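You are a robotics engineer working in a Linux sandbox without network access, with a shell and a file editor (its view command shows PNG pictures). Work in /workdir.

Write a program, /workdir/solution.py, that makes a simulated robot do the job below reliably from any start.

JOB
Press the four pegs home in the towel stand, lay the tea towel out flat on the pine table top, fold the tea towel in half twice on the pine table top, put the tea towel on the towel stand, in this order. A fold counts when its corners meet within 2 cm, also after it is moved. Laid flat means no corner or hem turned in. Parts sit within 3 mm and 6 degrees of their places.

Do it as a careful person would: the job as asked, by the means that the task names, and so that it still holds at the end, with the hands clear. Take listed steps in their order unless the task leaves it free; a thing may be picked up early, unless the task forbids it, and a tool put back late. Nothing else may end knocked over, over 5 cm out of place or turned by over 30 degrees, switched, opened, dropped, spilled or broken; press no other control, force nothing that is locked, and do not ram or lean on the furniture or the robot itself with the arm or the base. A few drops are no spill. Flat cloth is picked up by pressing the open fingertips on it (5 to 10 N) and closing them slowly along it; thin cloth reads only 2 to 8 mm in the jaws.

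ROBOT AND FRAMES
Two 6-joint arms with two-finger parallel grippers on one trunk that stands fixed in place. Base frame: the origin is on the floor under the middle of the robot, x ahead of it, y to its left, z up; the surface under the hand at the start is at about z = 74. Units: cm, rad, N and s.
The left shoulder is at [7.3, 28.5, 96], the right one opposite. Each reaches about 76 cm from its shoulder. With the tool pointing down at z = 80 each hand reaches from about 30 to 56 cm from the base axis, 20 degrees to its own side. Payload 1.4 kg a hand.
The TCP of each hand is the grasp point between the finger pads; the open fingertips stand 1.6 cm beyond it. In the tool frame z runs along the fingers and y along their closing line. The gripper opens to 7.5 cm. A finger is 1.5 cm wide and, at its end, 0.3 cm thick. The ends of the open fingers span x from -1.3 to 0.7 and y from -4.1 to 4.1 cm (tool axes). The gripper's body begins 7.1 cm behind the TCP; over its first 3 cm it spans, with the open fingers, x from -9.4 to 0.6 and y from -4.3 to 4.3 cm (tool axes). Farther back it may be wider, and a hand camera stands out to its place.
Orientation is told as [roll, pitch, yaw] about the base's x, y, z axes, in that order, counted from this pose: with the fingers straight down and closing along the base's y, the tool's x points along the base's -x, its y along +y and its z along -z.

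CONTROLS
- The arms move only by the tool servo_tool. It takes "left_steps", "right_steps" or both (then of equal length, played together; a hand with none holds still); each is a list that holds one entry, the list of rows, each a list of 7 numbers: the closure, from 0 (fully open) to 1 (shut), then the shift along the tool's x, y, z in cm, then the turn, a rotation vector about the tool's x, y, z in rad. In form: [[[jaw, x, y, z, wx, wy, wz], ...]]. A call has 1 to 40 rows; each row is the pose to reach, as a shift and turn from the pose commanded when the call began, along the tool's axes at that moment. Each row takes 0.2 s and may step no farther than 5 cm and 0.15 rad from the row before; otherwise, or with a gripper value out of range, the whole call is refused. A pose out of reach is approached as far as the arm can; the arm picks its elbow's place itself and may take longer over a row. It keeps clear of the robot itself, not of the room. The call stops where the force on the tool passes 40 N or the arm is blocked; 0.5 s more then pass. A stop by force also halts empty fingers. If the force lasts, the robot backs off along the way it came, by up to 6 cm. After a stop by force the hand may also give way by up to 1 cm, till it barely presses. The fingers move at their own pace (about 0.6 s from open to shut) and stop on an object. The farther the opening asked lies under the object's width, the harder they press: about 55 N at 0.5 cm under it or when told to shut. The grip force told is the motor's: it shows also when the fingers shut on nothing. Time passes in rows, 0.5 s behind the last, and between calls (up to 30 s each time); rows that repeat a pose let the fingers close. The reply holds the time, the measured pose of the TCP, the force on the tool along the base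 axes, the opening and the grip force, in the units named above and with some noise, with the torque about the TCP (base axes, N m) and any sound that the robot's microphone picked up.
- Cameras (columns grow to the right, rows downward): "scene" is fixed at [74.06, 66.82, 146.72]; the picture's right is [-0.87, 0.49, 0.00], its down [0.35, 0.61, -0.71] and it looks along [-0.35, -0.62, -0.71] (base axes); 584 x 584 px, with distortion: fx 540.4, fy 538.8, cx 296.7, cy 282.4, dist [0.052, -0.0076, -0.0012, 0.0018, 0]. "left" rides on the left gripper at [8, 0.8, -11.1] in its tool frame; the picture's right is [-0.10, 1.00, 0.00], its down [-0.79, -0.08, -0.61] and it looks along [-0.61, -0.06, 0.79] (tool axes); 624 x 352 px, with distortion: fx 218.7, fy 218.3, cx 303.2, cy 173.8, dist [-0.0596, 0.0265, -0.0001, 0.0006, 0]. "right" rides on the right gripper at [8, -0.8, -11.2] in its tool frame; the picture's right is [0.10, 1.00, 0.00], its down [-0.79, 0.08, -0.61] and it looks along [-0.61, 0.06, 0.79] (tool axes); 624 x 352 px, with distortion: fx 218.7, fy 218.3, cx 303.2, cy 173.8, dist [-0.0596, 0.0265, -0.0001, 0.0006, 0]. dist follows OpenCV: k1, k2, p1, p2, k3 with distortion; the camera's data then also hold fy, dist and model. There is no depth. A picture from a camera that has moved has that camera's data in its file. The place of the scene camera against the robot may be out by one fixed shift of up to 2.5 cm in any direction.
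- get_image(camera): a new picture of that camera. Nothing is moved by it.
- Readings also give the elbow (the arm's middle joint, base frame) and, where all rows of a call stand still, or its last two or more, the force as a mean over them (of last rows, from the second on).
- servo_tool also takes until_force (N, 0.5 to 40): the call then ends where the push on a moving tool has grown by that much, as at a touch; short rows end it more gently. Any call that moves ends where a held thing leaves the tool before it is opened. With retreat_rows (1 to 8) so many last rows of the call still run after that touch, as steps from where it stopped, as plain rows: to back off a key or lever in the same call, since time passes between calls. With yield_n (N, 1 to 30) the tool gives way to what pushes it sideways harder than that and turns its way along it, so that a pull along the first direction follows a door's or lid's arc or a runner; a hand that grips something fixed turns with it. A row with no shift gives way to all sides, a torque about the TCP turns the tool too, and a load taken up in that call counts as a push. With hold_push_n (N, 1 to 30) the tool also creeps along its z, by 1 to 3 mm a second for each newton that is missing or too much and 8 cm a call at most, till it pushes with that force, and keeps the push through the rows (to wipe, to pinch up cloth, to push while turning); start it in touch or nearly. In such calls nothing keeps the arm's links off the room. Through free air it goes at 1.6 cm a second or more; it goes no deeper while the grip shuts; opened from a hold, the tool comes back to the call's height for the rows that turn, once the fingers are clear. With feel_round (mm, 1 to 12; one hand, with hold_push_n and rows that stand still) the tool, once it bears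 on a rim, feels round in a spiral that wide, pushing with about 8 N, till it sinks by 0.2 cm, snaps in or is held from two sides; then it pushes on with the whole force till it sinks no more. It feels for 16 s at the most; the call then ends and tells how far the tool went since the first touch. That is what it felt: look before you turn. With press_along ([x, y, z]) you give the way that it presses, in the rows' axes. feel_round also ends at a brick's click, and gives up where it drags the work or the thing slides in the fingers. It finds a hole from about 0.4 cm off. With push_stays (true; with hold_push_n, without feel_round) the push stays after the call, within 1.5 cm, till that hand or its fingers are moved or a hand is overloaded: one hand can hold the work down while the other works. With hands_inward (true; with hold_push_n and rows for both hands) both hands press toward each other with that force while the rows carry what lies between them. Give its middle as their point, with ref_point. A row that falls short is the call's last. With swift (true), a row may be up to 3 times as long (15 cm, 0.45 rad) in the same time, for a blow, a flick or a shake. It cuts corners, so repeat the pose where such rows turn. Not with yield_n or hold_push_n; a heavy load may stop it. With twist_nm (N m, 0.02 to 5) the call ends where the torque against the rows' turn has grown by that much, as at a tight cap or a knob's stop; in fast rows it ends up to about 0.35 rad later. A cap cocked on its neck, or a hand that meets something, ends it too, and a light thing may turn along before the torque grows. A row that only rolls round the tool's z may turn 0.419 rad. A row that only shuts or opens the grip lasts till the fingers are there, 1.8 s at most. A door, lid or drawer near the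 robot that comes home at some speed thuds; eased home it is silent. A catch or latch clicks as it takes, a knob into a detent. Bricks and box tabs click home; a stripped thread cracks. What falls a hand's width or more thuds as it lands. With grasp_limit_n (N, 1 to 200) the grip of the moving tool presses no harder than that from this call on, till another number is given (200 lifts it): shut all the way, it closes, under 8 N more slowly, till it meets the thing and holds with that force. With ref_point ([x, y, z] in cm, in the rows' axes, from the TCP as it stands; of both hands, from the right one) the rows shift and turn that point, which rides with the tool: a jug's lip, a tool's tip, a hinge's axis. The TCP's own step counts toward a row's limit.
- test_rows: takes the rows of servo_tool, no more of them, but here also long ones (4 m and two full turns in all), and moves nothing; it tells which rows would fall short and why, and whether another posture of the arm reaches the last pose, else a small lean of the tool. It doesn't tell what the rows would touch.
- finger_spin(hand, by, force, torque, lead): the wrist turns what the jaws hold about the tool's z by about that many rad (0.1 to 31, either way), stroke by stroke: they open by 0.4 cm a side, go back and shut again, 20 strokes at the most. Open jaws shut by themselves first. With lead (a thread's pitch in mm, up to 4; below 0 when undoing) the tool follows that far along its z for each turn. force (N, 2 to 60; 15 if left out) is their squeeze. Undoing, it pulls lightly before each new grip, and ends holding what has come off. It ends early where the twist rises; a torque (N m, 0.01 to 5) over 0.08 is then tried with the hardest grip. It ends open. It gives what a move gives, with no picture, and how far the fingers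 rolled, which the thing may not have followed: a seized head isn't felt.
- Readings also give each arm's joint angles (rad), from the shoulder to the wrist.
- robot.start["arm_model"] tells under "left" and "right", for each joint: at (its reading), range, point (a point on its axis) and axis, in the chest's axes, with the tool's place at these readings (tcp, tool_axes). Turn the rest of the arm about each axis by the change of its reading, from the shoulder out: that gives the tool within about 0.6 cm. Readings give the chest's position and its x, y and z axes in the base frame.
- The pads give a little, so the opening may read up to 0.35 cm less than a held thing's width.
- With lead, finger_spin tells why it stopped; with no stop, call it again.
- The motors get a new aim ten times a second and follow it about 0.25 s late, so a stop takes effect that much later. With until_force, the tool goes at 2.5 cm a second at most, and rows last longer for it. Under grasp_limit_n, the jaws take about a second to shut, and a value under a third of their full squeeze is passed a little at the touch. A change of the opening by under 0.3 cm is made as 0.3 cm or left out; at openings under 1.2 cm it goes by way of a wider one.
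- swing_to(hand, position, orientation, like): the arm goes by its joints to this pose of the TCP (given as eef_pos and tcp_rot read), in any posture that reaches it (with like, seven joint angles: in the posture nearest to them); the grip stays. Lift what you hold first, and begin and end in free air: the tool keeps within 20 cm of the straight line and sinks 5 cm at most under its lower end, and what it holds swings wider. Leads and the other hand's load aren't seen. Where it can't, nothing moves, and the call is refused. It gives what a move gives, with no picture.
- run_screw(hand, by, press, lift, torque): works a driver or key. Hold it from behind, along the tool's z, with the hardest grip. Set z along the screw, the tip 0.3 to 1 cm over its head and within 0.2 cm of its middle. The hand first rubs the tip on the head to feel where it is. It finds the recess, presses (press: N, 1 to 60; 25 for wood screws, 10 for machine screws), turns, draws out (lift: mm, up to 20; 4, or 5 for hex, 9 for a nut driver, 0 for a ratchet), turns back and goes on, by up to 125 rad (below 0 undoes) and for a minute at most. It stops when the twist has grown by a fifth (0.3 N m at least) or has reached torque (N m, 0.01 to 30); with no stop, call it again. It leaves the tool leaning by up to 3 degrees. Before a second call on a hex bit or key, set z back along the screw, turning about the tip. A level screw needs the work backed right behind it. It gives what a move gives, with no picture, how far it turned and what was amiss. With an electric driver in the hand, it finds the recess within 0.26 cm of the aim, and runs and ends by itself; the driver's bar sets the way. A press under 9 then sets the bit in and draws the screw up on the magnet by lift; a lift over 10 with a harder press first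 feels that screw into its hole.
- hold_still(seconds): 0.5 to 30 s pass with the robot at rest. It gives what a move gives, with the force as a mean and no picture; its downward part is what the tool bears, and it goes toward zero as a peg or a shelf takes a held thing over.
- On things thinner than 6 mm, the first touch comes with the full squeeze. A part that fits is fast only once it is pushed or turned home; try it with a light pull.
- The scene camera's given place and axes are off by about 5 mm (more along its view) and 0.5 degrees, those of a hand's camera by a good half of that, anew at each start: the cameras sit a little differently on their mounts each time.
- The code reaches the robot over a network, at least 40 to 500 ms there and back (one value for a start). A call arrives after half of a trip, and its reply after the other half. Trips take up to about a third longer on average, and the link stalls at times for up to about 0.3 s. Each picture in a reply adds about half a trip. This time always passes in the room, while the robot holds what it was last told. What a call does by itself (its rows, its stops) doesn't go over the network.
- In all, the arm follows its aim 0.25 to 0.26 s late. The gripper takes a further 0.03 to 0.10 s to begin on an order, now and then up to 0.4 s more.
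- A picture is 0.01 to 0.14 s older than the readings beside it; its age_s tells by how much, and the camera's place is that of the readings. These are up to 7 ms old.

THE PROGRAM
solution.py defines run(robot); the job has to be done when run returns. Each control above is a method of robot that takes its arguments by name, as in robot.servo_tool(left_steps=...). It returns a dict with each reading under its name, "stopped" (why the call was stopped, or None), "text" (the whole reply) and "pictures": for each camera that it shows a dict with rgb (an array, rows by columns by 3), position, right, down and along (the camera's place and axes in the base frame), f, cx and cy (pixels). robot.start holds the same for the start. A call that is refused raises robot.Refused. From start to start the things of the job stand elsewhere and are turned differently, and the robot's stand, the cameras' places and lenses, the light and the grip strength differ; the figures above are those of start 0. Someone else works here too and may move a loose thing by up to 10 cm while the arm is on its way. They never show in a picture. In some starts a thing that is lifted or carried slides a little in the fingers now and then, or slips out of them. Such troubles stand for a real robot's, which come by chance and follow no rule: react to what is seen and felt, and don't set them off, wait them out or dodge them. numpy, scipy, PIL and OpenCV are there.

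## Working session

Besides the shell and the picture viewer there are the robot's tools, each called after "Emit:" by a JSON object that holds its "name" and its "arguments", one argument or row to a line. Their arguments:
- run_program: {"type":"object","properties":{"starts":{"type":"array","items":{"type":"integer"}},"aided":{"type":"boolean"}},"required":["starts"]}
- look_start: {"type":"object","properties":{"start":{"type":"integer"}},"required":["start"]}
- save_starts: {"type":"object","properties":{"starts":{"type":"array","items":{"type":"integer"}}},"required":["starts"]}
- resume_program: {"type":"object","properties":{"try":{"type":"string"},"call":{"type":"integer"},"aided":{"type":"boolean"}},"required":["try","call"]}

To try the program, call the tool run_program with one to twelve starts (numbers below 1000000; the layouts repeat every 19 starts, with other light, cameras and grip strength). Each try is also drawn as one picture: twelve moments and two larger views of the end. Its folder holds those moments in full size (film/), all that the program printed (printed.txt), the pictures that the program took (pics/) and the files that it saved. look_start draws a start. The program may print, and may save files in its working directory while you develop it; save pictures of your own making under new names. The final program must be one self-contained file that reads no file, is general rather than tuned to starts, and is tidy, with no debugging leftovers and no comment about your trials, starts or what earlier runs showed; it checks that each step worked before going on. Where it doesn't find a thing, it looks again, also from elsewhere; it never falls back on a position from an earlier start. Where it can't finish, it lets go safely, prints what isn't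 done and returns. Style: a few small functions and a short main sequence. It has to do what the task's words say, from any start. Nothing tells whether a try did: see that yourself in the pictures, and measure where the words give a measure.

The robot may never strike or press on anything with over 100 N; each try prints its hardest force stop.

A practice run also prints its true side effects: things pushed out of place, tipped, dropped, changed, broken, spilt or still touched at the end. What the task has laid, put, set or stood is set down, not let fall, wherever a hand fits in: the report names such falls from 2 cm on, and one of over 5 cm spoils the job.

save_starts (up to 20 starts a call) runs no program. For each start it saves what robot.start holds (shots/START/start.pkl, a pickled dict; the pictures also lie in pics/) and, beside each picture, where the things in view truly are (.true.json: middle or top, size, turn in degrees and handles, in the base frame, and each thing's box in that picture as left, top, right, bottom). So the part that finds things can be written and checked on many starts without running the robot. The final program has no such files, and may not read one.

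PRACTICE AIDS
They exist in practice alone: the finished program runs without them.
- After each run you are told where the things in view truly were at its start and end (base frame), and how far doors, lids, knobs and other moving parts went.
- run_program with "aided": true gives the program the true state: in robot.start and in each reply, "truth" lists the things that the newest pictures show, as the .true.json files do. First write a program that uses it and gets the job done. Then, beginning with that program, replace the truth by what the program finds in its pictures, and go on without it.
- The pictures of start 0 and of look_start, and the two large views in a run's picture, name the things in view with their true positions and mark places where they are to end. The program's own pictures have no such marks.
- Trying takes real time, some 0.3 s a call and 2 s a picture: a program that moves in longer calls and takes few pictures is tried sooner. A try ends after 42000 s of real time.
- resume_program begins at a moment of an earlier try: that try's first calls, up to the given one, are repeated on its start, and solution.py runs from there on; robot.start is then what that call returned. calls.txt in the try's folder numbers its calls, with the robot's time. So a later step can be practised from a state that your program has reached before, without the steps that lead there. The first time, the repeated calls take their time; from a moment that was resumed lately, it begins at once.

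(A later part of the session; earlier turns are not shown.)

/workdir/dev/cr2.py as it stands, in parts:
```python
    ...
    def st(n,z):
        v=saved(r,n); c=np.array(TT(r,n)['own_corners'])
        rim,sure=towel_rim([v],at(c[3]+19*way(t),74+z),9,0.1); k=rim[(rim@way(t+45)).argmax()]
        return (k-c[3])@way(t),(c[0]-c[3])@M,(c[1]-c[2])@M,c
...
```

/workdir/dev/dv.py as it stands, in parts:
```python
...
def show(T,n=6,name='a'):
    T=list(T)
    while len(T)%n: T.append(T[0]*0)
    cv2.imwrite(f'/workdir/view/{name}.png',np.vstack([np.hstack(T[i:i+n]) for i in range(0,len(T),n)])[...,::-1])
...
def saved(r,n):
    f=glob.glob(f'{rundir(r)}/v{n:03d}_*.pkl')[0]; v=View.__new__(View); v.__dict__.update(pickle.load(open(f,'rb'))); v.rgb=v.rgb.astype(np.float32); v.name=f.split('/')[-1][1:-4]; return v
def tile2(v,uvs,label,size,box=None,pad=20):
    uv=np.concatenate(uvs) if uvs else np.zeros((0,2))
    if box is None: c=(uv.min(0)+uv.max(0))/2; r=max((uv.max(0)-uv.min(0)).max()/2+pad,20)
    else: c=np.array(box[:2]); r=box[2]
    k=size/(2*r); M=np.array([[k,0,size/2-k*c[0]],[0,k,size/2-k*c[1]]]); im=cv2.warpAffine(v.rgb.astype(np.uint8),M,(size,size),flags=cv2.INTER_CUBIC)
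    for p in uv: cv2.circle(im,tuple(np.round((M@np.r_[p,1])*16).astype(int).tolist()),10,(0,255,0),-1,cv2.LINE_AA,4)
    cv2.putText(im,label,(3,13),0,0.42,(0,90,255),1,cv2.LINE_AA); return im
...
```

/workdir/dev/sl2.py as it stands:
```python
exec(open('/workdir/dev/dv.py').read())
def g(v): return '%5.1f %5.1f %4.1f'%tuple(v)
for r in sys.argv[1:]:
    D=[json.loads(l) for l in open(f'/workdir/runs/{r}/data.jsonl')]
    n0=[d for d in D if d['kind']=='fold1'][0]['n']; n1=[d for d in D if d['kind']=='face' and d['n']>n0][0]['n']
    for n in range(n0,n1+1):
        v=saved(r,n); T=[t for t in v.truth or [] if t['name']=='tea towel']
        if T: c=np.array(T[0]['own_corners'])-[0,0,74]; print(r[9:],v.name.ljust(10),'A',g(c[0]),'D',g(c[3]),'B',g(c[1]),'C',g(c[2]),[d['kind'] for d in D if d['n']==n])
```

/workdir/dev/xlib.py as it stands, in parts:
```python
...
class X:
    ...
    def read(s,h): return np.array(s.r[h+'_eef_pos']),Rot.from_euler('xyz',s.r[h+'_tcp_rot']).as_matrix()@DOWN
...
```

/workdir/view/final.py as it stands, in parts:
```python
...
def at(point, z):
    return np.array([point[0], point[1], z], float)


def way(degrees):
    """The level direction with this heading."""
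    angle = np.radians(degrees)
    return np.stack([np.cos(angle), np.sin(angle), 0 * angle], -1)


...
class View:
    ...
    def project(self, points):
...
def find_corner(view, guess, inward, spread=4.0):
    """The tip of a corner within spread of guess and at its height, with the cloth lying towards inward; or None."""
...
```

```bash
cd /workdir && sed -e "s|rim,sure=towel_rim(\[v\],at(c\[3\]+19\*way(t),74+z),9,0.1); k=rim\[(rim@way(t+45)).argmax()\]|rim=np.array(TT(r,n)['corners']); k=rim[(rim@way(t+45)).argmax()]|" dev/cr2.py > dev/cr3.py && python3 dev/cr3.py 120 121 123 | tail -42; python3 - <<'E'
exec(open('/workdir/dev/dv.py').read())
print([t for t in saved('123_start189',106).truth if t['name']=='tea towel'])
E
```

```text
     look: Lb  Ax  Az  Ay  Bx Bz | rel: Lb Ax Az Dmove| f1 Lb AD | pressed Lb AD sum | f2
156  20.3  11.7  13.7  -1.6  10.7  13.0 |  18.5   3.2   3.3   0.4  -1.5 |   0.2 |  19.0  -0.2  38.1 |  -0.7
157  20.1  11.9  13.6  -1.3  12.2  12.7 |  18.5   4.2   3.2   0.1  -1.1 |   0.5 |  18.4  -0.5  37.3 |  -0.8
158  20.0  11.5  13.6  -2.5  10.4  12.8 |  18.3   2.9   3.3   0.2  -1.0 |   0.4 |  18.1  -0.6  36.7 |  -1.2
159  20.1  11.6  13.5  -1.9   9.3  12.8 |  18.7   2.8   3.4   0.5  -2.5 |   0.6 |  19.5   0.1  38.8 |  -0.3
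160  20.2  13.3  13.1  -1.1  11.2  13.5 |  16.3   3.4   2.9   0.3  -0.5 |   1.4 |  18.7   0.1  37.3 |  -0.8
161  20.0  12.4  13.3  -2.0  12.7  12.7 |  17.0   2.7   3.3   0.7  -3.5 |  -0.7 |  18.5  -1.3  38.3 |  -2.0
162  20.0  11.6  13.9  -1.4  11.5  13.1 |  18.3   3.7   3.6   0.2  -1.3 |   0.8 |  19.4   0.1  38.7 |  -0.2
163  20.3  12.3  13.2  -2.3  10.1  13.2 |  18.8   2.4   3.1   0.4  -1.7 |   0.7 |  19.4   0.1  38.7 |  -0.2
164  19.6  11.4  13.3  -0.8   9.6  12.7 |  18.4   3.2   2.8   0.5  -1.1 |   0.7 |  18.1  -0.7  36.9 |  -1.3
165  20.2  12.5  13.9  -1.9  11.3  12.7 |  18.4   3.4   3.6   0.1  -0.5 |  -0.1 |  18.4  -0.6  37.3 |  -1.2
166  20.1  12.4  13.7  -1.1  11.1  12.4 |  18.7   4.1   3.3   0.3  -1.4 |   1.3 |  19.6   0.4  38.8 |  -0.0
167  20.3  13.6  13.6  -2.0  14.3  12.5 |  17.0   2.7   3.4   0.9  -3.6 |   0.4 |  18.8  -0.4  38.0 |  -0.4
168  18.6  12.1  13.7  -2.9  11.2  12.7 |  17.9   3.2   3.3   1.0  -2.9 |   0.7 |  18.6  -1.1  38.2 |  -2.1
169  19.5  12.1  13.2  -0.8  10.4  13.6 |  18.3   3.3   2.8   0.7  -1.5 |   1.2 |  19.2   0.1  38.3 |   0.0
170  20.1  13.5  13.2  -2.5  12.9  12.9 |  17.5   2.6   3.0   0.8  -3.2 |   0.8 |  18.9  -0.4  38.1 |  -0.7
171  20.3  13.0  13.6  -2.4  10.5  12.7 |  18.9   3.7   3.3   0.2  -1.5 |   0.7 |  19.4   0.2  38.6 |  -0.1
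172  19.4  12.3  13.6  -2.0  12.0  13.4 |  18.1   3.4   3.2   0.8  -2.8 |   0.1 |  18.9  -0.2  38.0 |  -0.5
173  20.0  12.4  13.2  -1.3  14.1  13.6 |  17.3   3.5   3.1   0.6  -2.7 |   0.6 |  19.4   0.1  38.6 |  -0.0
174  20.2  13.2  13.0  -1.6  13.1  13.5 |  18.8   3.5   2.8   0.5  -1.1 |   1.3 |  19.3   0.1  38.5 |  -0.1
175  18.7  12.0  13.5  -2.9  11.6  12.7 |  18.2   2.4   3.0   0.7  -2.6 |  -0.2 |  18.6  -1.1  38.4 |  -1.7
176  19.1  11.6  11.9  -0.4  11.7  12.7 |  17.7   4.5   1.5  -1.1  -1.7 |   0.9 |  19.0   0.6  37.4 |  -1.0
177  19.9  12.3  13.2  -1.7  11.2  13.1 |  19.0   3.8   3.2   0.5  -1.5 |   1.4 |  19.9   0.9  38.9 |   0.4
178  19.0  11.6  13.4  -1.1   9.4  13.0 |  18.3   4.5   3.3   0.1  -1.2 |   2.4 |  18.6   1.1  36.1 |   0.4
179  20.6  12.0  13.5  -1.3  10.7  12.9 |  17.7   3.3   3.4   0.3  -1.4 |   0.8 |  18.7  -0.2  37.7 |  -1.1
180  20.2  13.7  12.8  -1.5  13.2  12.7 |  17.7   4.5   2.9   0.2  -2.8 |   1.9 |  19.0  -0.1  38.1 |  -0.7
181  20.8  13.4  13.7  -1.8  11.7  12.7 |  18.9   4.2   3.3   0.3  -1.6 |   0.8 |  19.3   0.1  38.5 |  -0.4
182  20.1  11.8  12.9  -2.0   9.6  12.7 |  19.1   3.6   2.5   0.6  -2.1 |   1.4 |  19.9   0.6  39.2 |   0.1
183  20.0  11.8  13.0  -1.0  10.1  12.9 |  18.5   6.4   2.9  -1.7  -0.9 |   3.5 |  19.1   1.2  37.0 |   0.8
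185  19.7  12.1  13.6  -1.7  10.2  12.7 |  18.4   6.2   3.0  -1.0  -0.9 |   2.7 |  18.4   2.3  34.6 |   1.9
186  19.7  11.8  13.3  -1.9  12.5  12.4 |  18.3   4.1   3.0   0.5  -3.2 |  -0.3 |  18.7  -0.7  38.1 |  -1.0
187  20.2  12.4  13.2  -1.4  11.2  13.0 |  17.9   4.3   3.2   0.4  -1.7 |   1.8 |  19.7   0.7  38.7 |   0.2
188  19.0  11.8  13.4  -1.2   9.5  12.9 |  18.3   5.0   2.7   0.3  -0.5 |   2.7 |  18.5   2.0  35.0 |   1.8
189  20.1  12.7  13.3  -1.0  11.6  13.4 |  18.9   3.9   3.1   0.5  -2.5 |   1.5 |  20.1   1.0  39.3 |   0.2
190  20.2  13.6  13.7  -2.0  11.5  12.7 |  19.3   4.5   3.2   0.1  -1.4 |   2.0 |  20.3   1.4  39.1 |   1.1
191  20.3  13.4  12.5  -0.5  11.0  13.2 |  17.5   4.8   2.6   0.4  -1.1 |   2.3 |  20.0   0.8  39.3 |   0.3
[19.92 12.37 13.34 -1.62 11.3  12.92 18.21  3.76  3.07  0.3  -1.78  1.05 19.07  0.17 37.97 -0.33]
[0.51 0.7  0.39 0.61 1.24 0.32 0.65 0.92 0.37 0.53 0.87 0.91 0.57 0.81 1.09 0.9 ]
12 [ 0.37  0.36 -0.22  0.17  0.02  0.28  0.37  0.12 -0.08  0.08 -0.06  0.3   1.    0.42  0.74  0.43]
14 [ 0.38  0.35 -0.08 -0.14  0.31  0.17  0.15 -0.43  0.13  0.47 -0.42 -0.31  0.74 -0.3   1.   -0.25]
15 [ 0.1   0.1  -0.04  0.34 -0.3   0.2   0.38  0.68 -0.11 -0.4   0.43  0.79  0.43  0.94 -0.25  1.  ]
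[{'name': 'tea towel', 'centre': [49.3, -2.3, 76.2], 'corners': [[61.8, -19.1, 74.1], [68.4, -0.1, 75.7], [36.4, 10.8, 74.4], [29.7, -8.2, 74.1]], 'top_z': 87.5, 'own_corners': [[34.7, 3.5, 87.4], [60.2, -6.3, 87.5], [61.8, -19.1, 74.1], [29.7, -8.2, 74.1]], 'lies_open': 0.55}]
```

```bash
cd /workdir && cat > dev/cr4.py <<'E'
exec(open('/workdir/dev/dv.py').read())
def C(r,n):
    T=[t for t in saved(r,n).truth or [] if t['name']=='tea towel']; return np.array(T[0]['own_corners'])
X=[]
for run in sys.argv[1:]:
  for f in sorted(glob.glob(f'/workdir/runs/{run}_start*/data.jsonl')):
    D=[json.loads(l) for l in open(f)]; r=f.split('/')[-2]; K=lambda k:[d for d in D if d['kind']==k]
    if not K('fold2'): continue
    f1=K('fold1')[0]; t=f1['course']; M=np.array([way(t),way(t+90)]).T; f2=np.array(K('fold2')[0]['miss'])
    cs=[d for d in K('corner') if d['n']<f1['n']][-2:]; row=[]
    for side,k,j,inw in (('left',3,0,t-45),('right',2,1,t+45)):
        rel=[d for d in K('release') if d['side']==side and d['n']<f1['n']][-1]; g=at(cs[j]['found'],74); c=C(r,rel['n']); c0=C(r,cs[j]['n'])
        s=find_corner(saved(r,rel['n']),g,inw,4.5); s=np.full(3,np.nan) if s is None else s
        row+=[*((g-c0[k])@M),*((c[k]-g)@M),*((s-c[k])@M)]
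    row+=[(f2[0]-f2[3])[1]]
    print(r[9:],' '.join('%5.1f'%x+(' |' if i%2 else '') for i,x in enumerate(row))); X.append(row)
X=np.array(X); print(np.nanmean(X,0)); print(np.nanstd(X,0))
E
echo "      found-D0    Drel-found   seen-Drel  |  the same for C"; python3 dev/cr4.py 120 121 123
```

```text
      found-D0    Drel-found   seen-Drel  |  the same for C
156   0.2   0.2 |   0.2  -0.2 |   nan   nan |   0.5   0.1 |  -2.0  -0.1 |   0.3   0.1 |  -0.7
157  -0.7  -0.7 |   0.8   0.4 |   nan   nan |   0.2  -0.1 |  -1.4  -0.1 |   0.2  -0.5 |  -0.8
158  -0.0   0.0 |   0.2  -0.2 |   nan   nan |   0.6  -0.1 |  -1.6   0.1 |   0.1  -0.1 |  -1.2
159  -0.1   0.0 |   0.7  -0.1 |   nan   nan |   0.2  -0.1 |  -2.7   0.2 |   0.1  -0.4 |  -0.3
160  -0.4  -0.4 |   0.8   0.4 |   nan   nan |   0.1  -0.6 |  -0.6   0.5 |   0.7  -0.8 |  -0.8
161  -0.4  -0.1 |   1.1  -0.2 |   nan   nan |  -0.1  -0.1 |  -3.3   0.0 |  -0.0  -0.2 |  -2.0
162  -0.3  -0.5 |   0.4   0.4 |  -0.8  -0.7 |   0.4  -0.4 |  -1.7   0.1 |   0.1  -0.2 |  -0.2
163  -0.5   0.1 |   0.9  -0.3 |   nan   nan |   0.3   0.0 |  -2.0  -0.2 |   0.0  -0.2 |  -0.2
164  -0.2  -0.2 |   0.8   0.2 |   nan   nan |   0.3  -0.3 |  -1.4   0.1 |  -0.2  -0.4 |  -1.3
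165  -0.3  -0.6 |   0.5   0.6 |   nan   nan |   0.9   0.0 |  -1.4  -0.2 |  -0.0   0.3 |  -1.2
166  -0.1  -0.5 |   0.4   0.4 |   nan   nan |   0.3  -0.1 |  -1.7  -0.1 |  -0.6   0.0 |  -0.0
167  -0.2  -0.2 |   1.1   0.2 |   nan   nan |  -0.1   0.1 |  -3.5   0.1 |   0.1  -0.3 |  -0.4
168  -0.5   0.1 |   1.5  -0.3 |   nan   nan |  -0.2   0.0 |  -2.8  -0.0 |   0.1  -0.6 |  -2.1
169  -0.7  -0.4 |   1.3   0.3 |   nan   nan |   0.2  -0.0 |  -1.8  -0.1 |   0.5  -0.4 |   0.0
170  -0.9   0.1 |   1.6  -0.2 |   nan   nan |  -0.1  -0.1 |  -3.1   0.3 |   0.2  -0.4 |  -0.7
171  -0.6  -0.2 |   0.8  -0.1 |   nan   nan |   0.5  -0.0 |  -2.0  -0.2 |   0.2  -0.2 |  -0.1
172  -0.3  -0.1 |   1.2  -0.1 |   nan   nan |   0.1   0.0 |  -2.9  -0.1 |  -0.5  -0.1 |  -0.5
173  -0.2  -0.2 |   0.8   0.1 |   nan   nan |   0.5   0.3 |  -3.2  -0.3 |  -0.2   0.1 |  -0.0
174  -0.5   0.1 |   1.0  -0.2 |   nan   nan |   0.3   0.1 |  -1.3  -0.5 |  -0.0  -0.1 |  -0.1
175  -0.4   0.7 |   1.1  -0.8 |   nan   nan |   0.5   0.6 |  -3.0  -0.5 |  -0.3   0.3 |  -1.7
176  -1.6  -0.4 |   0.5   0.2 |   nan   nan |   0.5   0.1 |  -2.2  -0.4 |  -0.4   0.1 |  -1.0
177  -0.4  -0.2 |   0.9   0.0 |   nan   nan |   0.5   0.0 |  -2.0  -0.2 |  -0.2   0.1 |   0.4
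178   0.1  -0.5 |   0.0   0.4 |   nan   nan |   0.4  -0.1 |  -1.6  -0.1 |  -0.2  -0.3 |   0.4
179  -0.2  -0.3 |   0.4   0.2 |   nan   nan |  -0.3  -0.7 |  -1.0   0.6 |   0.3  -0.9 |  -1.1
180  -0.9  -0.3 |   1.1   0.0 |   nan   nan |  -0.1   0.2 |  -2.7  -0.2 |  -0.5  -0.4 |  -0.7
181  -0.2  -0.5 |   0.5   0.4 |   nan   nan |   0.1  -0.5 |  -1.8   0.3 |   0.0  -0.6 |  -0.4
182  -0.5  -0.2 |   1.1   0.0 |   nan   nan |   0.4  -0.0 |  -2.5  -0.1 |   0.1  -0.2 |   0.1
183  -0.6  -0.3 |  -1.1  -0.5 |   nan   nan |   0.1  -0.0 |  -1.0  -0.5 |  -0.2  -0.1 |   0.8
185  -0.3  -0.1 |  -0.7  -0.1 |   nan   nan |   0.2  -0.3 |  -1.0   0.2 |  -0.1  -0.3 |   1.9
186  -0.3  -0.4 |   0.7  -0.2 |   nan   nan |   0.3  -0.1 |  -3.5   0.1 |  -0.2  -0.3 |  -1.0
187  -0.4   0.0 |   0.8  -0.3 |   nan   nan |   0.2  -0.5 |  -1.9   0.1 |   0.6  -0.5 |   0.2
188  -0.3  -0.3 |   0.6   0.2 |   nan   nan |   1.0  -0.1 |  -1.5  -0.1 |   0.4  -0.2 |   1.8
189  -0.1   0.2 |   0.7  -0.2 |   nan   nan |  -0.1   0.1 |  -2.4  -0.1 |   0.3  -0.1 |   0.2
190  -0.5  -0.3 |   0.6   0.2 |   nan   nan |   0.6  -0.0 |  -1.9   0.0 |   0.2   0.0 |   1.1
191  -0.4   0.1 |   0.8  -0.3 |   nan   nan |   0.2  -0.3 |  -1.3   0.0 |   0.1  -0.2 |   0.3
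[-0.39 -0.17  0.68  0.01 -0.76 -0.65  0.27 -0.08 -2.04 -0.03  0.03 -0.22 -0.33]
[0.31 0.28 0.52 0.3  0.   0.   0.29 0.25 0.77 0.25 0.3  0.27 0.9 ]
```

```bash
cd /workdir && grep -h -B1 "left the tool" runs/1[012]*_start*/log.txt | grep width | awk '{print $5,$6,$7,$8}' | sort | uniq -c | sort -rn | head -20; grep -l "slipped" runs/1[012]*_start*/log.txt; grep -H "RETRY" runs/1{08,14,19,20,21,23}_start*/log.txt | cut -c6-120; grep -h "edge grip" runs/1{20,21,23}_start*/log.txt | awk '{print $6,$7}' | python3 -c "
import sys,numpy as np
L=[l.split() for l in sys.stdin]; x=np.array([float(l[1]) for l in L]); print(len(x),np.histogram(x,np.arange(1.5,3,0.1)))"
```

```text
      1 [0.16, 0.16] [0.0, 0.16]
      1 [0.14, 0.14] [0.0, 0.14]
runs/103_start71/log.txt
runs/103_start77/log.txt
runs/106_start102/log.txt
runs/119_start153/log.txt
108_start120/log.txt: 218.1 c158 p41 RETRY the peg is not in the fingers
108_start120/log.txt: 352.4 c254 p64 RETRY the peg is not in the fingers
108_start120/log.txt: 393.5 c283 p70 RETRY the peg is not in the fingers
108_start120/log.txt: 434.4 c312 p76 RETRY the peg is not in the fingers
108_start120/log.txt: 476.4 c342 p82 RETRY the peg is not in the fingers
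108_start125/log.txt: 163.3 c93 p27 RETRY the peg did not go into its hole
114_start132/log.txt:  67.8 c38 p11 RETRY test
114_start133/log.txt:  64.5 c38 p11 RETRY test
114_start134/log.txt:  63.4 c38 p11 RETRY test
114_start135/log.txt:  58.5 c38 p11 RETRY test
114_start136/log.txt:  51.5 c38 p11 RETRY test
114_start136/log.txt: 128.3 c101 p29 RETRY the peg is not in the fingers
114_start136/log.txt: 226.5 c181 p48 RETRY the peg is not in the fingers
114_start136/log.txt: 329.1 c263 p68 RETRY the peg is not in the fingers
114_start136/log.txt: 358.6 c288 p74 RETRY the peg is not in the fingers
114_start136/log.txt: 385.6 c311 p79 RETRY the peg is not in the fingers
114_start136/log.txt: 416.8 c338 p85 RETRY the peg is not in the fingers
114_start136/log.txt: 446.4 c363 p91 RETRY the peg is not in the fingers
114_start137/log.txt:  50.6 c38 p11 RETRY test
114_start138/log.txt:  87.3 c56 p17 RETRY test
114_start139/log.txt:  55.4 c38 p11 RETRY test
114_start140/log.txt:  59.0 c38 p11 RETRY test
114_start141/log.txt:  51.7 c38 p11 RETRY test
114_start142/log.txt:  50.9 c38 p11 RETRY test
114_start143/log.txt:  65.9 c38 p11 RETRY test
119_start145/log.txt: 197.3 c130 p33 RETRY the peg did not go into its hole
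119_start147/log.txt:1013.7 c581 p148 RETRY left behind [2.15, 2.36, 0.0]
119_start153/log.txt: 440.5 c349 p88 RETRY flat the towel slipped out of the fingers
119_start153/log.txt: 513.0 c397 p98 RETRY flat a corner of the towel is not to be seen
119_start153/log.txt: 547.3 c419 p102 RETRY flat right hand out of reach, approached as far as the arm can: row 1 (
119_start153/log.txt: 582.8 c445 p105 RETRY flat right hand out of reach, approached as far as the arm can: row 1 (
119_start154/log.txt: 456.1 c337 p86 RETRY scoop 0.0
119_start155/log.txt: 263.3 c185 p46 RETRY the peg did not go into its hole
120_start157/log.txt: 326.0 c255 p66 RETRY the peg did not go into its hole
121_start172/log.txt: 930.6 c585 p145 RETRY left behind [2.76, 3.33, 0.0]
123_start184/log.txt: 451.2 c331 p81 RETRY scoop 0.0
123_start191/log.txt: 944.4 c581 p143 RETRY left behind [1.28, 0.52, 0.0]
223 (array([ 0,  1, 11, 27, 26, 27, 40, 28, 31, 16, 11,  5,  0,  0]), array([1.5, 1.6, 1.7, 1.8, 1.9, 2. , 2.1, 2.2, 2.3, 2.4, 2.5, 2.6, 2.7,
       2.8, 2.9]))
```

```bash
cd /workdir && cat dev/su.py dev/f2.py; python3 dev/f2.py 123; python3 dev/sl2.py 123_start188; grep -h '!!' runs/123_start185/log.txt | grep -v snap | cut -c1-220
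```

```text
# su.py RUN: one line per start
import sys,glob,json,numpy as np
def g(v): return '['+' '.join(map(g,v))+']' if isinstance(v,list) else '%.1f'%v
for d in sorted(glob.glob('/workdir/runs/'+sys.argv[1]+'*'),key=lambda x:int(x.split('start')[-1])):
    L=[json.loads(l) for l in open(d+'/data.jsonl')]; o=[]
    for j in L:
        k=j['kind']
        if k=='flat': o.append(('F' if j['ok'] else 'notF')+'%.1f/%.1f'%(j['sides'][0],min(j['sides'][1],j['sides'][3])))
        if k=='iron1': o.append('AD'+g(j['AD'])+' BC'+g(j['BC']))
        if k=='face': o.append('w%.2f z'%j['w']+g([q[2] for q in j['jaws']]))
        if k=='fold2': o.append('f2 %.1f '%j['worst']+g(j['miss']))
        if k=='iron2': o.append('i%.1f'%j['w1'])
        if k=='end': o.append('END %.1f '%j['worst']+g(j['centre'][:2]))
    print(d.split('start')[-1],' '.join(o))
exec(open('/workdir/dev/dv.py').read())
import itertools
def C(r,n):
    T=[t for t in saved(r,n).truth or [] if t['name']=='tea towel']; return np.array(T[0]['own_corners']) if T else None
X=[];N=[]
for run,offA,offB in (('119',2.8,-0.35),('120',2.5,-0.9),('121',3.0,-0.9),('123',3.7,-0.8)):
  for f in sorted(glob.glob(f'/workdir/runs/{run}_start*/data.jsonl')):
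    D=[json.loads(l) for l in open(f)]; r=f.split('/')[-2]; K=lambda k:[d for d in D if d['kind']==k]
    if not K('fold2'): continue
    f1=K('fold1')[0]; t=f1['course']; M=np.array([way(t),way(t+90)]).T
    cs=[d for d in K('corner') if d['n']<f1['n']][-2:]; c0=C(r,cs[0]['n']); near=at(cs[0]['found'],74); far=at(cs[1]['found'],74); c1=C(r,f1['n'])
    L=saved(r,cs[0]['n']).pose; R=saved(r,cs[1]['n']).pose; f2=np.array(K('fold2')[0]['miss'])
    tl,tr=(p+1.6*q[:,2] for p,q in (L,R))
    X.append([(f2[0]-f2[3])[1],(f2[1]-f2[2])[1],((c1[2]-c0[2])@M)[0],offA,offB,near[0],near[1],*((tl-near)@M),*((tr-far)@M),t,tl[2]-74,tr[2]-74,((near-c0[3])@M)[0],((far-c0[2])@M)[0]]); N.append(r[9:])
X=np.array(X); nm='AD BC Cmove offA offB nx ny Lal Llat Ral Rlat crs Lz Rz eD eC'.split()
print(dict(zip(nm,X.mean(0).round(2).tolist()))); print(dict(zip(nm,X.std(0).round(2).tolist())))
for yi in (0,1,2):
    y=X[:,yi]; out=[]
    for k in (0,1,2):
        for c in itertools.combinations(range(5,len(nm)),k):
            c=(3,4)+c; A=np.c_[X[:,c]-X[:,c].mean(0),np.ones(len(y))]; w=np.linalg.lstsq(A,y,rcond=None)[0]; H=np.einsum('ij,ji->i',A,np.linalg.pinv(A)); out.append((np.sqrt(np.mean(((A@w-y)/(1-H))**2)),k,[nm[i] for i in c],w))
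    for k in (0,1,2):
        for o in sorted([o for o in out if o[1]==k],key=lambda o:o[0])[:2]: print(nm[yi],'%.2f'%o[0],o[2],o[3])
{'AD': -0.26, 'BC': 0.11, 'Cmove': -1.83, 'offA': 2.99, 'offB': -0.74, 'nx': 29.86, 'ny': -7.94, 'Lal': 12.84, 'Llat': -1.24, 'Ral': 12.13, 'Rlat': 4.15, 'crs': 70.12, 'Lz': 11.64, 'Rz': 11.63, 'eD': -0.42, 'eC': 0.26}
{'AD': 0.85, 'BC': 0.9, 'Cmove': 0.9, 'offA': 0.44, 'offB': 0.22, 'nx': 0.56, 'ny': 0.92, 'Lal': 0.86, 'Llat': 0.58, 'Ral': 1.54, 'Rlat': 0.65, 'crs': 1.56, 'Lz': 0.12, 'Rz': 0.25, 'eD': 0.3, 'eC': 0.29}
AD 0.78 ['offA', 'offB'] [ 0.89  0.99 -0.26]
AD 0.75 ['offA', 'offB', 'ny'] [ 0.94  0.98 -0.25 -0.26]
AD 0.75 ['offA', 'offB', 'eC'] [ 0.92  1.02  0.86 -0.26]
AD 0.74 ['offA', 'offB', 'crs', 'eC'] [ 0.86  1.15  0.13  0.84 -0.26]
AD 0.74 ['offA', 'offB', 'ny', 'eD'] [ 0.97  1.11 -0.24  0.49 -0.26]
BC 0.89 ['offA', 'offB'] [-0.4   1.29  0.11]
BC 0.88 ['offA', 'offB', 'ny'] [-0.35  1.29 -0.22  0.11]
BC 0.90 ['offA', 'offB', 'Ral'] [-0.37  1.02  0.14  0.11]
BC 0.87 ['offA', 'offB', 'ny', 'crs'] [-0.25  1.09 -0.36 -0.19  0.11]
BC 0.87 ['offA', 'offB', 'ny', 'Ral'] [-0.3   0.93 -0.29  0.18  0.11]
Cmove 0.96 ['offA', 'offB'] [-0.03  0.08 -1.83]
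Cmove 0.81 ['offA', 'offB', 'Ral'] [-0.1   0.78 -0.35 -1.83]
Cmove 0.91 ['offA', 'offB', 'nx'] [-0.05 -0.03 -0.61 -1.83]
Cmove 0.76 ['offA', 'offB', 'nx', 'Ral'] [-0.11  0.64 -0.55 -0.34 -1.83]
Cmove 0.80 ['offA', 'offB', 'Ral', 'eC'] [-0.07  0.74 -0.32  0.83 -1.83]
188 109_scene  A  31.3  -3.7  0.3 D  30.6  -6.3  0.1 B  61.7 -18.6  0.3 C  62.3 -18.6  0.1 ['fold1']
188 110_scene  A  31.0  -3.8  0.2 D  30.4  -6.1  0.1 B  61.6 -18.2  0.3 C  62.2 -18.3  0.1 []
188 111_scene  A  31.0  -3.8  0.2 D  30.4  -6.1  0.1 B  61.6 -18.2  0.3 C  62.2 -18.3  0.1 ['iron1']
188 112_right  A  31.0  -3.8  0.2 D  30.4  -6.1  0.1 B  61.6 -18.2  0.3 C  62.2 -18.3  0.1 ['corner']
188 113_scene  A  31.0  -3.7  0.3 D  30.4  -6.1  0.1 B  61.6 -18.2  0.3 C  62.2 -18.3  0.1 []
188 114_scene  A  28.4  -4.0  0.5 D  28.1  -6.4  0.0 B  58.5 -18.1  0.4 C  59.4 -18.1  0.1 ['slide']
188 115_right  A  28.1  -4.2  0.1 D  27.8  -6.3  0.0 B  58.6 -18.1  0.3 C  59.4 -18.2  0.1 ['corner']
188 116_scene  A  28.2  -4.2  0.1 D  27.9  -6.3 -0.1 B  58.6 -18.1  0.3 C  59.4 -18.2  0.1 []
188 117_scene  A  27.4  -4.2  0.4 D  27.2  -6.5 -0.2 B  57.9 -18.0  0.4 C  58.8 -18.0  0.1 ['slide']
188 118_right  A  27.1  -4.6 -0.5 D  26.9  -6.7 -0.6 B  57.8 -17.9  0.3 C  58.7 -18.0  0.1 ['corner']
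188 119_scene  A  30.4  -3.5  3.9 D  30.1  -4.9  4.5 B  57.3 -18.0  0.3 C  58.7 -18.0  0.1 []
188 120_right  A  30.4  -3.5  3.9 D  30.1  -4.9  4.5 B  57.3 -18.0  0.3 C  58.7 -18.0  0.1 ['face', 'reach']
 746.2 c556 p134   !! servo_tool None stopped in row 29 (left hand): the force on the tool passed its limit at 40 N (the readings are from after the stop); the commanded pose is now the measured one
```

```bash
cd /workdir && python3 dev/su.py 119_start153; grep -v "peg\|peck\|fit\|press\|snap\|DONE\|held \[" runs/119_start153/log.txt | cut -c1-200 | tail -22; python3 dev/sh.py 119_start153 84-100 200 full 6
```

```text
153 w0.16 z[-1.5] w0.16 z[-0.0]
 552.7 c423 p102   !! left hand out of reach, approached as far as the arm can row 4 (row 4: the arm would meet the other arm; short by 1.1 cm and 0.0 rad)
 553.5 c424 p102   !! left hand out of reach, approached as far as the arm can row 1 (row 1: the arm would meet the other arm; short by 1.5 cm and 0.0 rad)
 554.3 c425 p102   !! left hand out of reach, approached as far as the arm can row 1 (row 1: the arm would meet the other arm; short by 1.6 cm and 0.0 rad)
 555.1 c426 p102   !! left hand out of reach, approached as far as the arm can row 1 (row 1: the arm would meet the other arm; short by 1.6 cm and 0.0 rad)
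 556.1 c427 p102   !! right hand out of reach, approached as far as the arm can row 2 (row 2: the arm would meet the other arm; short by 1.9 cm and 0.07 rad)
 556.9 c428 p102   !! right hand out of reach, approached as far as the arm can row 1 (row 1: the arm would meet the other arm; short by 3.0 cm and 0.105 rad)
 557.8 c429 p102   !! right hand out of reach, approached as far as the arm can row 1 (row 1: the arm would meet the other arm; short by 3.0 cm and 0.105 rad)
 558.5 c430 p102   !! right hand out of reach, approached as far as the arm can row 1 (row 1: the arm would meet the other arm; short by 2.8 cm and 0.105 rad)
 580.3 c442 p105   !! right hand out of reach, approached as far as the arm can row 3 (row 3: the arm would meet the other arm; short by 2.6 cm and 0.052 rad)
 581.2 c443 p105   !! right hand out of reach, approached as far as the arm can row 1 (row 1: the arm would meet the other arm; short by 2.4 cm and 0.087 rad)
 582.0 c444 p105   !! right hand out of reach, approached as far as the arm can row 1 (row 1: the arm would meet the other arm; short by 2.2 cm and 0.052 rad)
 582.8 c445 p105   !! right hand out of reach, approached as far as the arm can row 1 (row 1: the arm would meet the other arm; short by 2.1 cm and 0.052 rad)
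 582.8 c445 p105 RETRY flat right hand out of reach, approached as far as the arm can: row 1 (row 1: the arm would meet the other arm; short by 2.1 cm and 0.052 rad)
 588.2 c449 p105   !! left hand out of reach, approached as far as the arm can row 4 (row 4: the arm would meet the other arm; short by 0.8 cm and 0.0 rad)
 589.0 c450 p105   !! left hand out of reach, approached as far as the arm can row 1 (row 1: the arm would meet the other arm; short by 1.4 cm and 0.0 rad)
 589.8 c451 p105   !! left hand out of reach, approached as far as the arm can row 1 (row 1: the arm would meet the other arm; short by 1.6 cm and 0.0 rad)
 590.6 c452 p105   !! left hand out of reach, approached as far as the arm can row 1 (row 1: the arm would meet the other arm; short by 1.5 cm and 0.0 rad)
 591.6 c453 p105   !! right hand out of reach, approached as far as the arm can row 2 (row 2: the arm would meet the other arm; short by 2.3 cm and 0.07 rad)
 592.4 c454 p105   !! right hand out of reach, approached as far as the arm can row 1 (row 1: the arm would meet the other arm; short by 3.3 cm and 0.105 rad)
 593.2 c455 p105   !! right hand out of reach, approached as far as the arm can row 1 (row 1: the arm would meet the other arm; short by 3.3 cm and 0.105 rad)
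 594.0 c456 p105   !! right hand out of reach, approached as far as the arm can row 1 (row 1: the arm would meet the other arm; short by 3.3 cm and 0.105 rad)
 598.4 c458 p105 GAVE UP the towel does not come to lie flat
```

View /workdir/view/a.png

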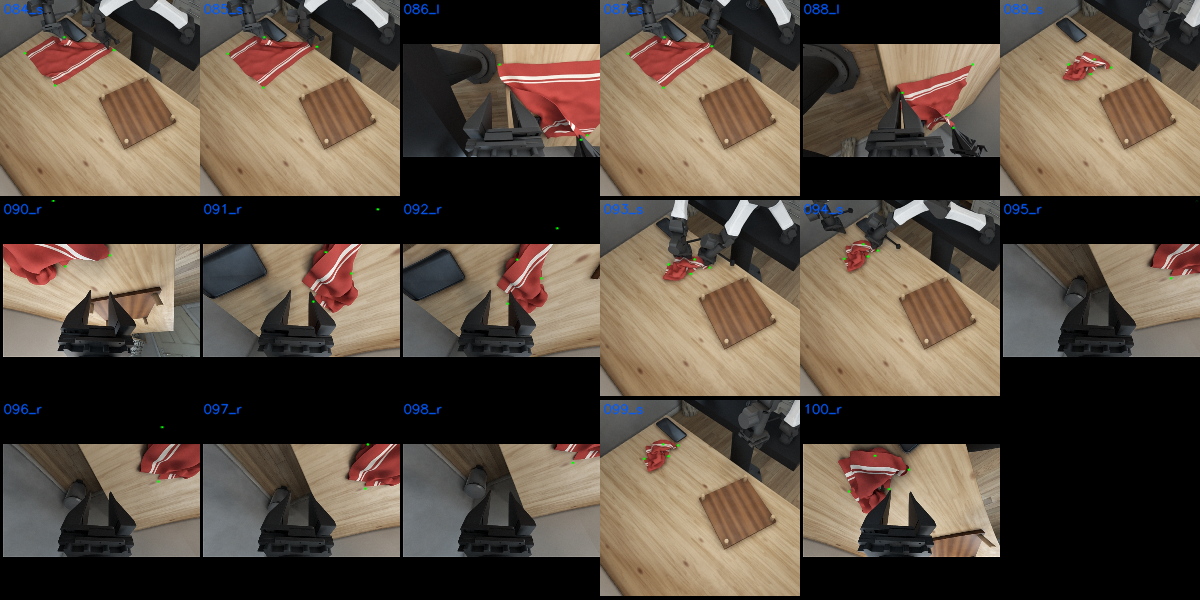

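```bash
cd /workdir && cat > dev/gd.py <<'E'
exec(open('/workdir/dev/dv.py').read())
import re
rows=[]
for run in sys.argv[1:]:
  for f in sorted(glob.glob(f'/workdir/runs/{run}_start*/data.jsonl')):
    D=[json.loads(l) for l in open(f)]; r=f.split('/')[-2]
    G=[l.split() for l in open(f.replace('data.jsonl','log.txt')) if 'edge grip' in l]; F=[d for d in D if d['kind']=='face']; Rr=[d for d in D if d['kind']=='reach']
    for k,(g,d,q) in enumerate(zip(G,F,Rr)):
        if len(d['at'])!=1: continue
        n=[x for x in D if x['kind']=='corner' and x['n']<d['n']][-1]['n']
        c=np.array([t for t in saved(r,n).truth if t['name']=='tea towel'][0]['own_corners']); c=c[0] if d['side']=='left' else c[1]
        ov=29.5-c[0] if d['side']=='left' else -45-c[1]
        rows.append((d['side'],r[9:],k,n,float(g[6]),ov,c[2]-74,float(g[7]),d['w'],d['jaws'][0] if d['jaws'] else [9,9,9],q['r'],d['lean']))
for side in ('left','right'):
    R=sorted([x for x in rows if x[0]==side],key=lambda x:-x[9][2]); print(side,len(R),'depth quantiles',np.percentile([x[9][2] for x in R],[5,25,50,75,95]))
    for x in R[:14]+R[-3:]: print('  %s k%d n%d seen %.2f true %.2f z %.2f diag %.0f w %.2f'%x[1:9],x[9],x[10],x[11])
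    X=np.array([[x[4],x[5],x[6],x[7],x[9][2]] for x in R if x[9][2]<9]); print(X.mean(0),X.std(0),np.corrcoef(X.T)[-1])
    for lo,hi in((1.5,1.9),(1.9,2.05),(2.05,2.2),(2.2,2.35),(2.35,3)):
        s=(X[:,0]>=lo)&(X[:,0]<hi); print('   ',lo,hi,s.sum(),X[s].mean(0),'worst',X[s,4].max() if s.any() else '')
E
python3 dev/gd.py 119 120 121 123
```

```text
left 100 depth quantiles [-1.91 -1.69 -1.47 -1.1   0.03]
  184 k6 n140 seen 1.95 true -3.90 z 0.80 diag -16 w 0.22 [3.11, 1.73, 3.32] [-0.47, 0.04] 31
  184 k8 n166 seen 2.28 true -3.40 z 1.00 diag -17 w 0.22 [3.1, 1.78, 2.99] [-0.5, 0.02] 31
  184 k4 n114 seen 2.06 true -4.10 z 0.70 diag -21 w 0.22 [2.94, 0.94, 2.98] [-0.37, 0.11] 31
  154 k1 n84 seen 2.44 true 2.90 z -0.90 diag -35 w 0.00 [0.52, -4.81, 0.83] [-0.34, -0.02] 31
  184 k1 n79 seen 2.53 true 2.60 z -1.10 diag -35 w 0.00 [0.43, -4.59, 0.68] [-0.45, -0.12] 31
  153 k1 n86 seen 1.95 true 1.70 z 0.10 diag -41 w 0.16 [-0.05, 0.35, -0.0] [-0.22, -0.09] 28
  184 k2 n85 seen 2.37 true 2.30 z 0.10 diag -36 w 0.14 [-0.37, -0.24, -0.04] [-0.28, 0.14] 31
  191 k1 n78 seen 1.99 true 1.80 z 0.20 diag -40 w 0.18 [0.3, 0.32, -0.17] [-0.33, -0.07] 28
  147 k1 n82 seen 2.03 true 1.00 z 0.50 diag -40 w 0.16 [1.29, 0.04, -0.23] [-0.53, 0.1] 34
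  191 k3 n101 seen 1.96 true 1.80 z 0.30 diag -28 w 0.18 [0.57, 0.27, -0.67] [-0.53, 0.05] 28
  145 k1 n100 seen 1.92 true 1.30 z 0.50 diag -38 w 0.18 [1.15, 0.06, -0.69] [-0.35, 0.06] 37
  154 k2 n87 seen 2.34 true 2.80 z -0.10 diag -32 w 0.18 [0.49, -0.27, -0.74] [-0.29, -0.06] 31
  151 k1 n82 seen 1.80 true 1.00 z 0.50 diag -39 w 0.18 [0.7, 0.15, -0.84] [-0.22, -0.0] 34
  168 k1 n79 seen 2.47 true 2.20 z 0.40 diag -38 w 0.17 [0.3, 0.25, -0.96] [-0.32, 0.08] 31
  162 k3 n106 seen 2.15 true 1.90 z 0.00 diag -24 w 0.18 [0.56, -0.12, -2.07] [-0.27, -0.07] 31
  183 k1 n83 seen 2.48 true 2.20 z 1.10 diag -24 w 0.24 [1.09, -0.09, -2.08] [-0.43, -0.18] 34
  165 k3 n120 seen 2.25 true 2.20 z 0.00 diag -24 w 0.20 [0.61, -0.28, -2.14] [-0.39, -0.09] 34
[  2.08   1.72   0.36 -30.26  -1.23] [0.2  1.02 0.4  5.56 0.92] [ 0.11 -0.78 -0.02  0.05  1.  ]
    1.5 1.9 23 [  1.83   1.65   0.54 -28.46  -1.44] worst -0.84
    1.9 2.05 24 [  1.98   1.51   0.36 -32.12  -1.03] worst 3.32
    2.05 2.2 24 [  2.13   1.75   0.28 -30.02  -1.37] worst 2.98
    2.2 2.35 19 [  2.25   1.73   0.37 -29.    -1.19] worst 2.99
    2.35 3 10 [  2.44   2.31   0.12 -32.92  -0.91] worst 0.83
right 98 depth quantiles [-2.38 -1.98 -1.73 -1.53 -1.13]
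  184 k7 n156 seen 1.81 true 0.20 z 0.30 diag 61 w 0.25 [-1.83, 0.61, 1.84] [-0.33, -0.09] 37
  184 k5 n127 seen 1.90 true 1.00 z 0.80 diag 62 w 0.22 [-2.61, 0.07, 0.39] [-0.35, -0.11] 37
  150 k2 n99 seen 1.66 true 1.50 z 0.20 diag 62 w 0.15 [0.12, 0.07, -0.88] [-0.28, -0.09] 37
  147 k2 n95 seen 1.73 true 1.60 z 0.10 diag 62 w 0.16 [-0.4, 0.13, -0.97] [-0.44, -0.13] 37
  186 k0 n70 seen 1.86 true 2.00 z -0.20 diag 59 w 0.17 [-0.49, 0.09, -1.11] [-0.26, 0.16] 37
  168 k2 n97 seen 2.01 true 2.00 z -0.20 diag 61 w 0.12 [-0.12, -0.06, -1.13] [-0.34, -0.15] 37
  168 k0 n69 seen 2.17 true 2.40 z -0.30 diag 55 w 0.17 [-0.04, -0.06, -1.25] [-0.31, -0.14] 37
  178 k0 n68 seen 2.00 true 2.10 z -0.20 diag 58 w 0.18 [-0.01, 0.03, -1.3] [-0.3, 0.03] 37
  179 k0 n69 seen 2.08 true 2.10 z -0.10 diag 55 w 0.18 [0.35, 0.02, -1.31] [-0.31, -0.11] 37
  181 k2 n95 seen 1.80 true 1.90 z 0.00 diag 60 w 0.17 [0.17, 0.03, -1.31] [-0.26, -0.02] 37
  154 k3 n102 seen 1.81 true 1.70 z 0.10 diag 64 w 0.18 [-0.56, 0.11, -1.35] [-0.35, -0.05] 37
  157 k2 n116 seen 1.79 true 1.70 z 0.20 diag 62 w 0.18 [0.18, 0.06, -1.36] [-0.33, -0.05] 37
  167 k2 n100 seen 1.82 true 1.80 z 0.10 diag 62 w 0.16 [-0.11, 0.06, -1.37] [-0.29, -0.09] 37
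  177 k2 n94 seen 1.76 true 1.90 z 0.00 diag 60 w 0.17 [0.05, 0.14, -1.37] [-0.29, -0.1] 37
  162 k0 n72 seen 2.35 true 2.40 z -0.20 diag 54 w 0.18 [0.1, 0.17, -2.43] [-0.37, 0.03] 37
  175 k0 n68 seen 2.29 true 2.40 z -0.20 diag 54 w 0.20 [-0.36, -0.0, -2.45] [-0.31, 0.03] 37
  156 k0 n73 seen 2.34 true 2.40 z -0.50 diag 56 w 0.19 [0.09, 0.04, -2.49] [-0.34, 0.18] 37
[ 2.03  2.04 -0.07 58.5  -1.7 ] [0.19 0.32 0.17 3.51 0.54] [-0.5  -0.79  0.59  0.42  1.  ]
    1.5 1.9 26 [ 1.79  1.73  0.07 60.72 -1.35] worst 1.84
    1.9 2.05 24 [ 1.97  2.   -0.07 59.09 -1.59] worst 0.39
    2.05 2.2 29 [ 2.12  2.17 -0.1  57.72 -1.84] worst -1.25
    2.2 2.35 15 [ 2.27  2.29 -0.19 56.01 -2.01] worst -1.52
    2.35 3 4 [ 2.4   2.47 -0.25 55.45 -2.32] worst -2.2
```

```bash
cd /workdir && python3 - <<'E'
exec(open('/workdir/dev/dv.py').read())
T=[]
for r,n in (('119_start153',86),('123_start184',79),('123_start184',85),('123_start191',78),('119_start154',84),('119_start147',82),('123_start189',None),('123_start185',None)):
    D=[json.loads(l) for l in open(f'/workdir/runs/{r}/data.jsonl')]
    F=[d for d in D if d['kind']=='face' and d['side']=='left' and (n is None or d['n']>n)][0]
    n=[x for x in D if x['kind']=='corner' and x['n']<F['n']][-1]['n']
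    print(r,F['at'],F['jaws'],F['lean'])
    for m,box in ((n,(330,120,120)),(F['n'],(310,120,60))):
        v=saved(r,m); c=np.array([t for t in v.truth if t['name']=='tea towel'][0]['own_corners'])
        T.append(tile2(v,[v.project(c[:1])],r[9:]+' %d'%m,300,box))
show(T,4)
E
```

```text
119_start153 [[-1.36, 0.61, 0.1]] [[-0.05, 0.35, -0.0]] 28
123_start184 [[-2.16, 0.1, -1.1]] [[0.43, -4.59, 0.68]] 31
123_start184 [[-1.93, 0.32, 0.1]] [[-0.37, -0.24, -0.04]] 31
123_start191 [[-1.12, 0.59, 0.2]] [[0.3, 0.32, -0.17]] 28
119_start154 [[-2.32, 0.6, -0.9]] [[0.52, -4.81, 0.83]] 31
119_start147 [[-1.31, 1.05, 0.5]] [[1.29, 0.04, -0.23]] 34
123_start189 [[-1.64, 0.5, 0.6]] [[0.77, 0.11, -1.0]] 34
123_start185 [[-1.66, 0.5, 0.5]] [[0.52, -0.17, -1.43]] 34
```

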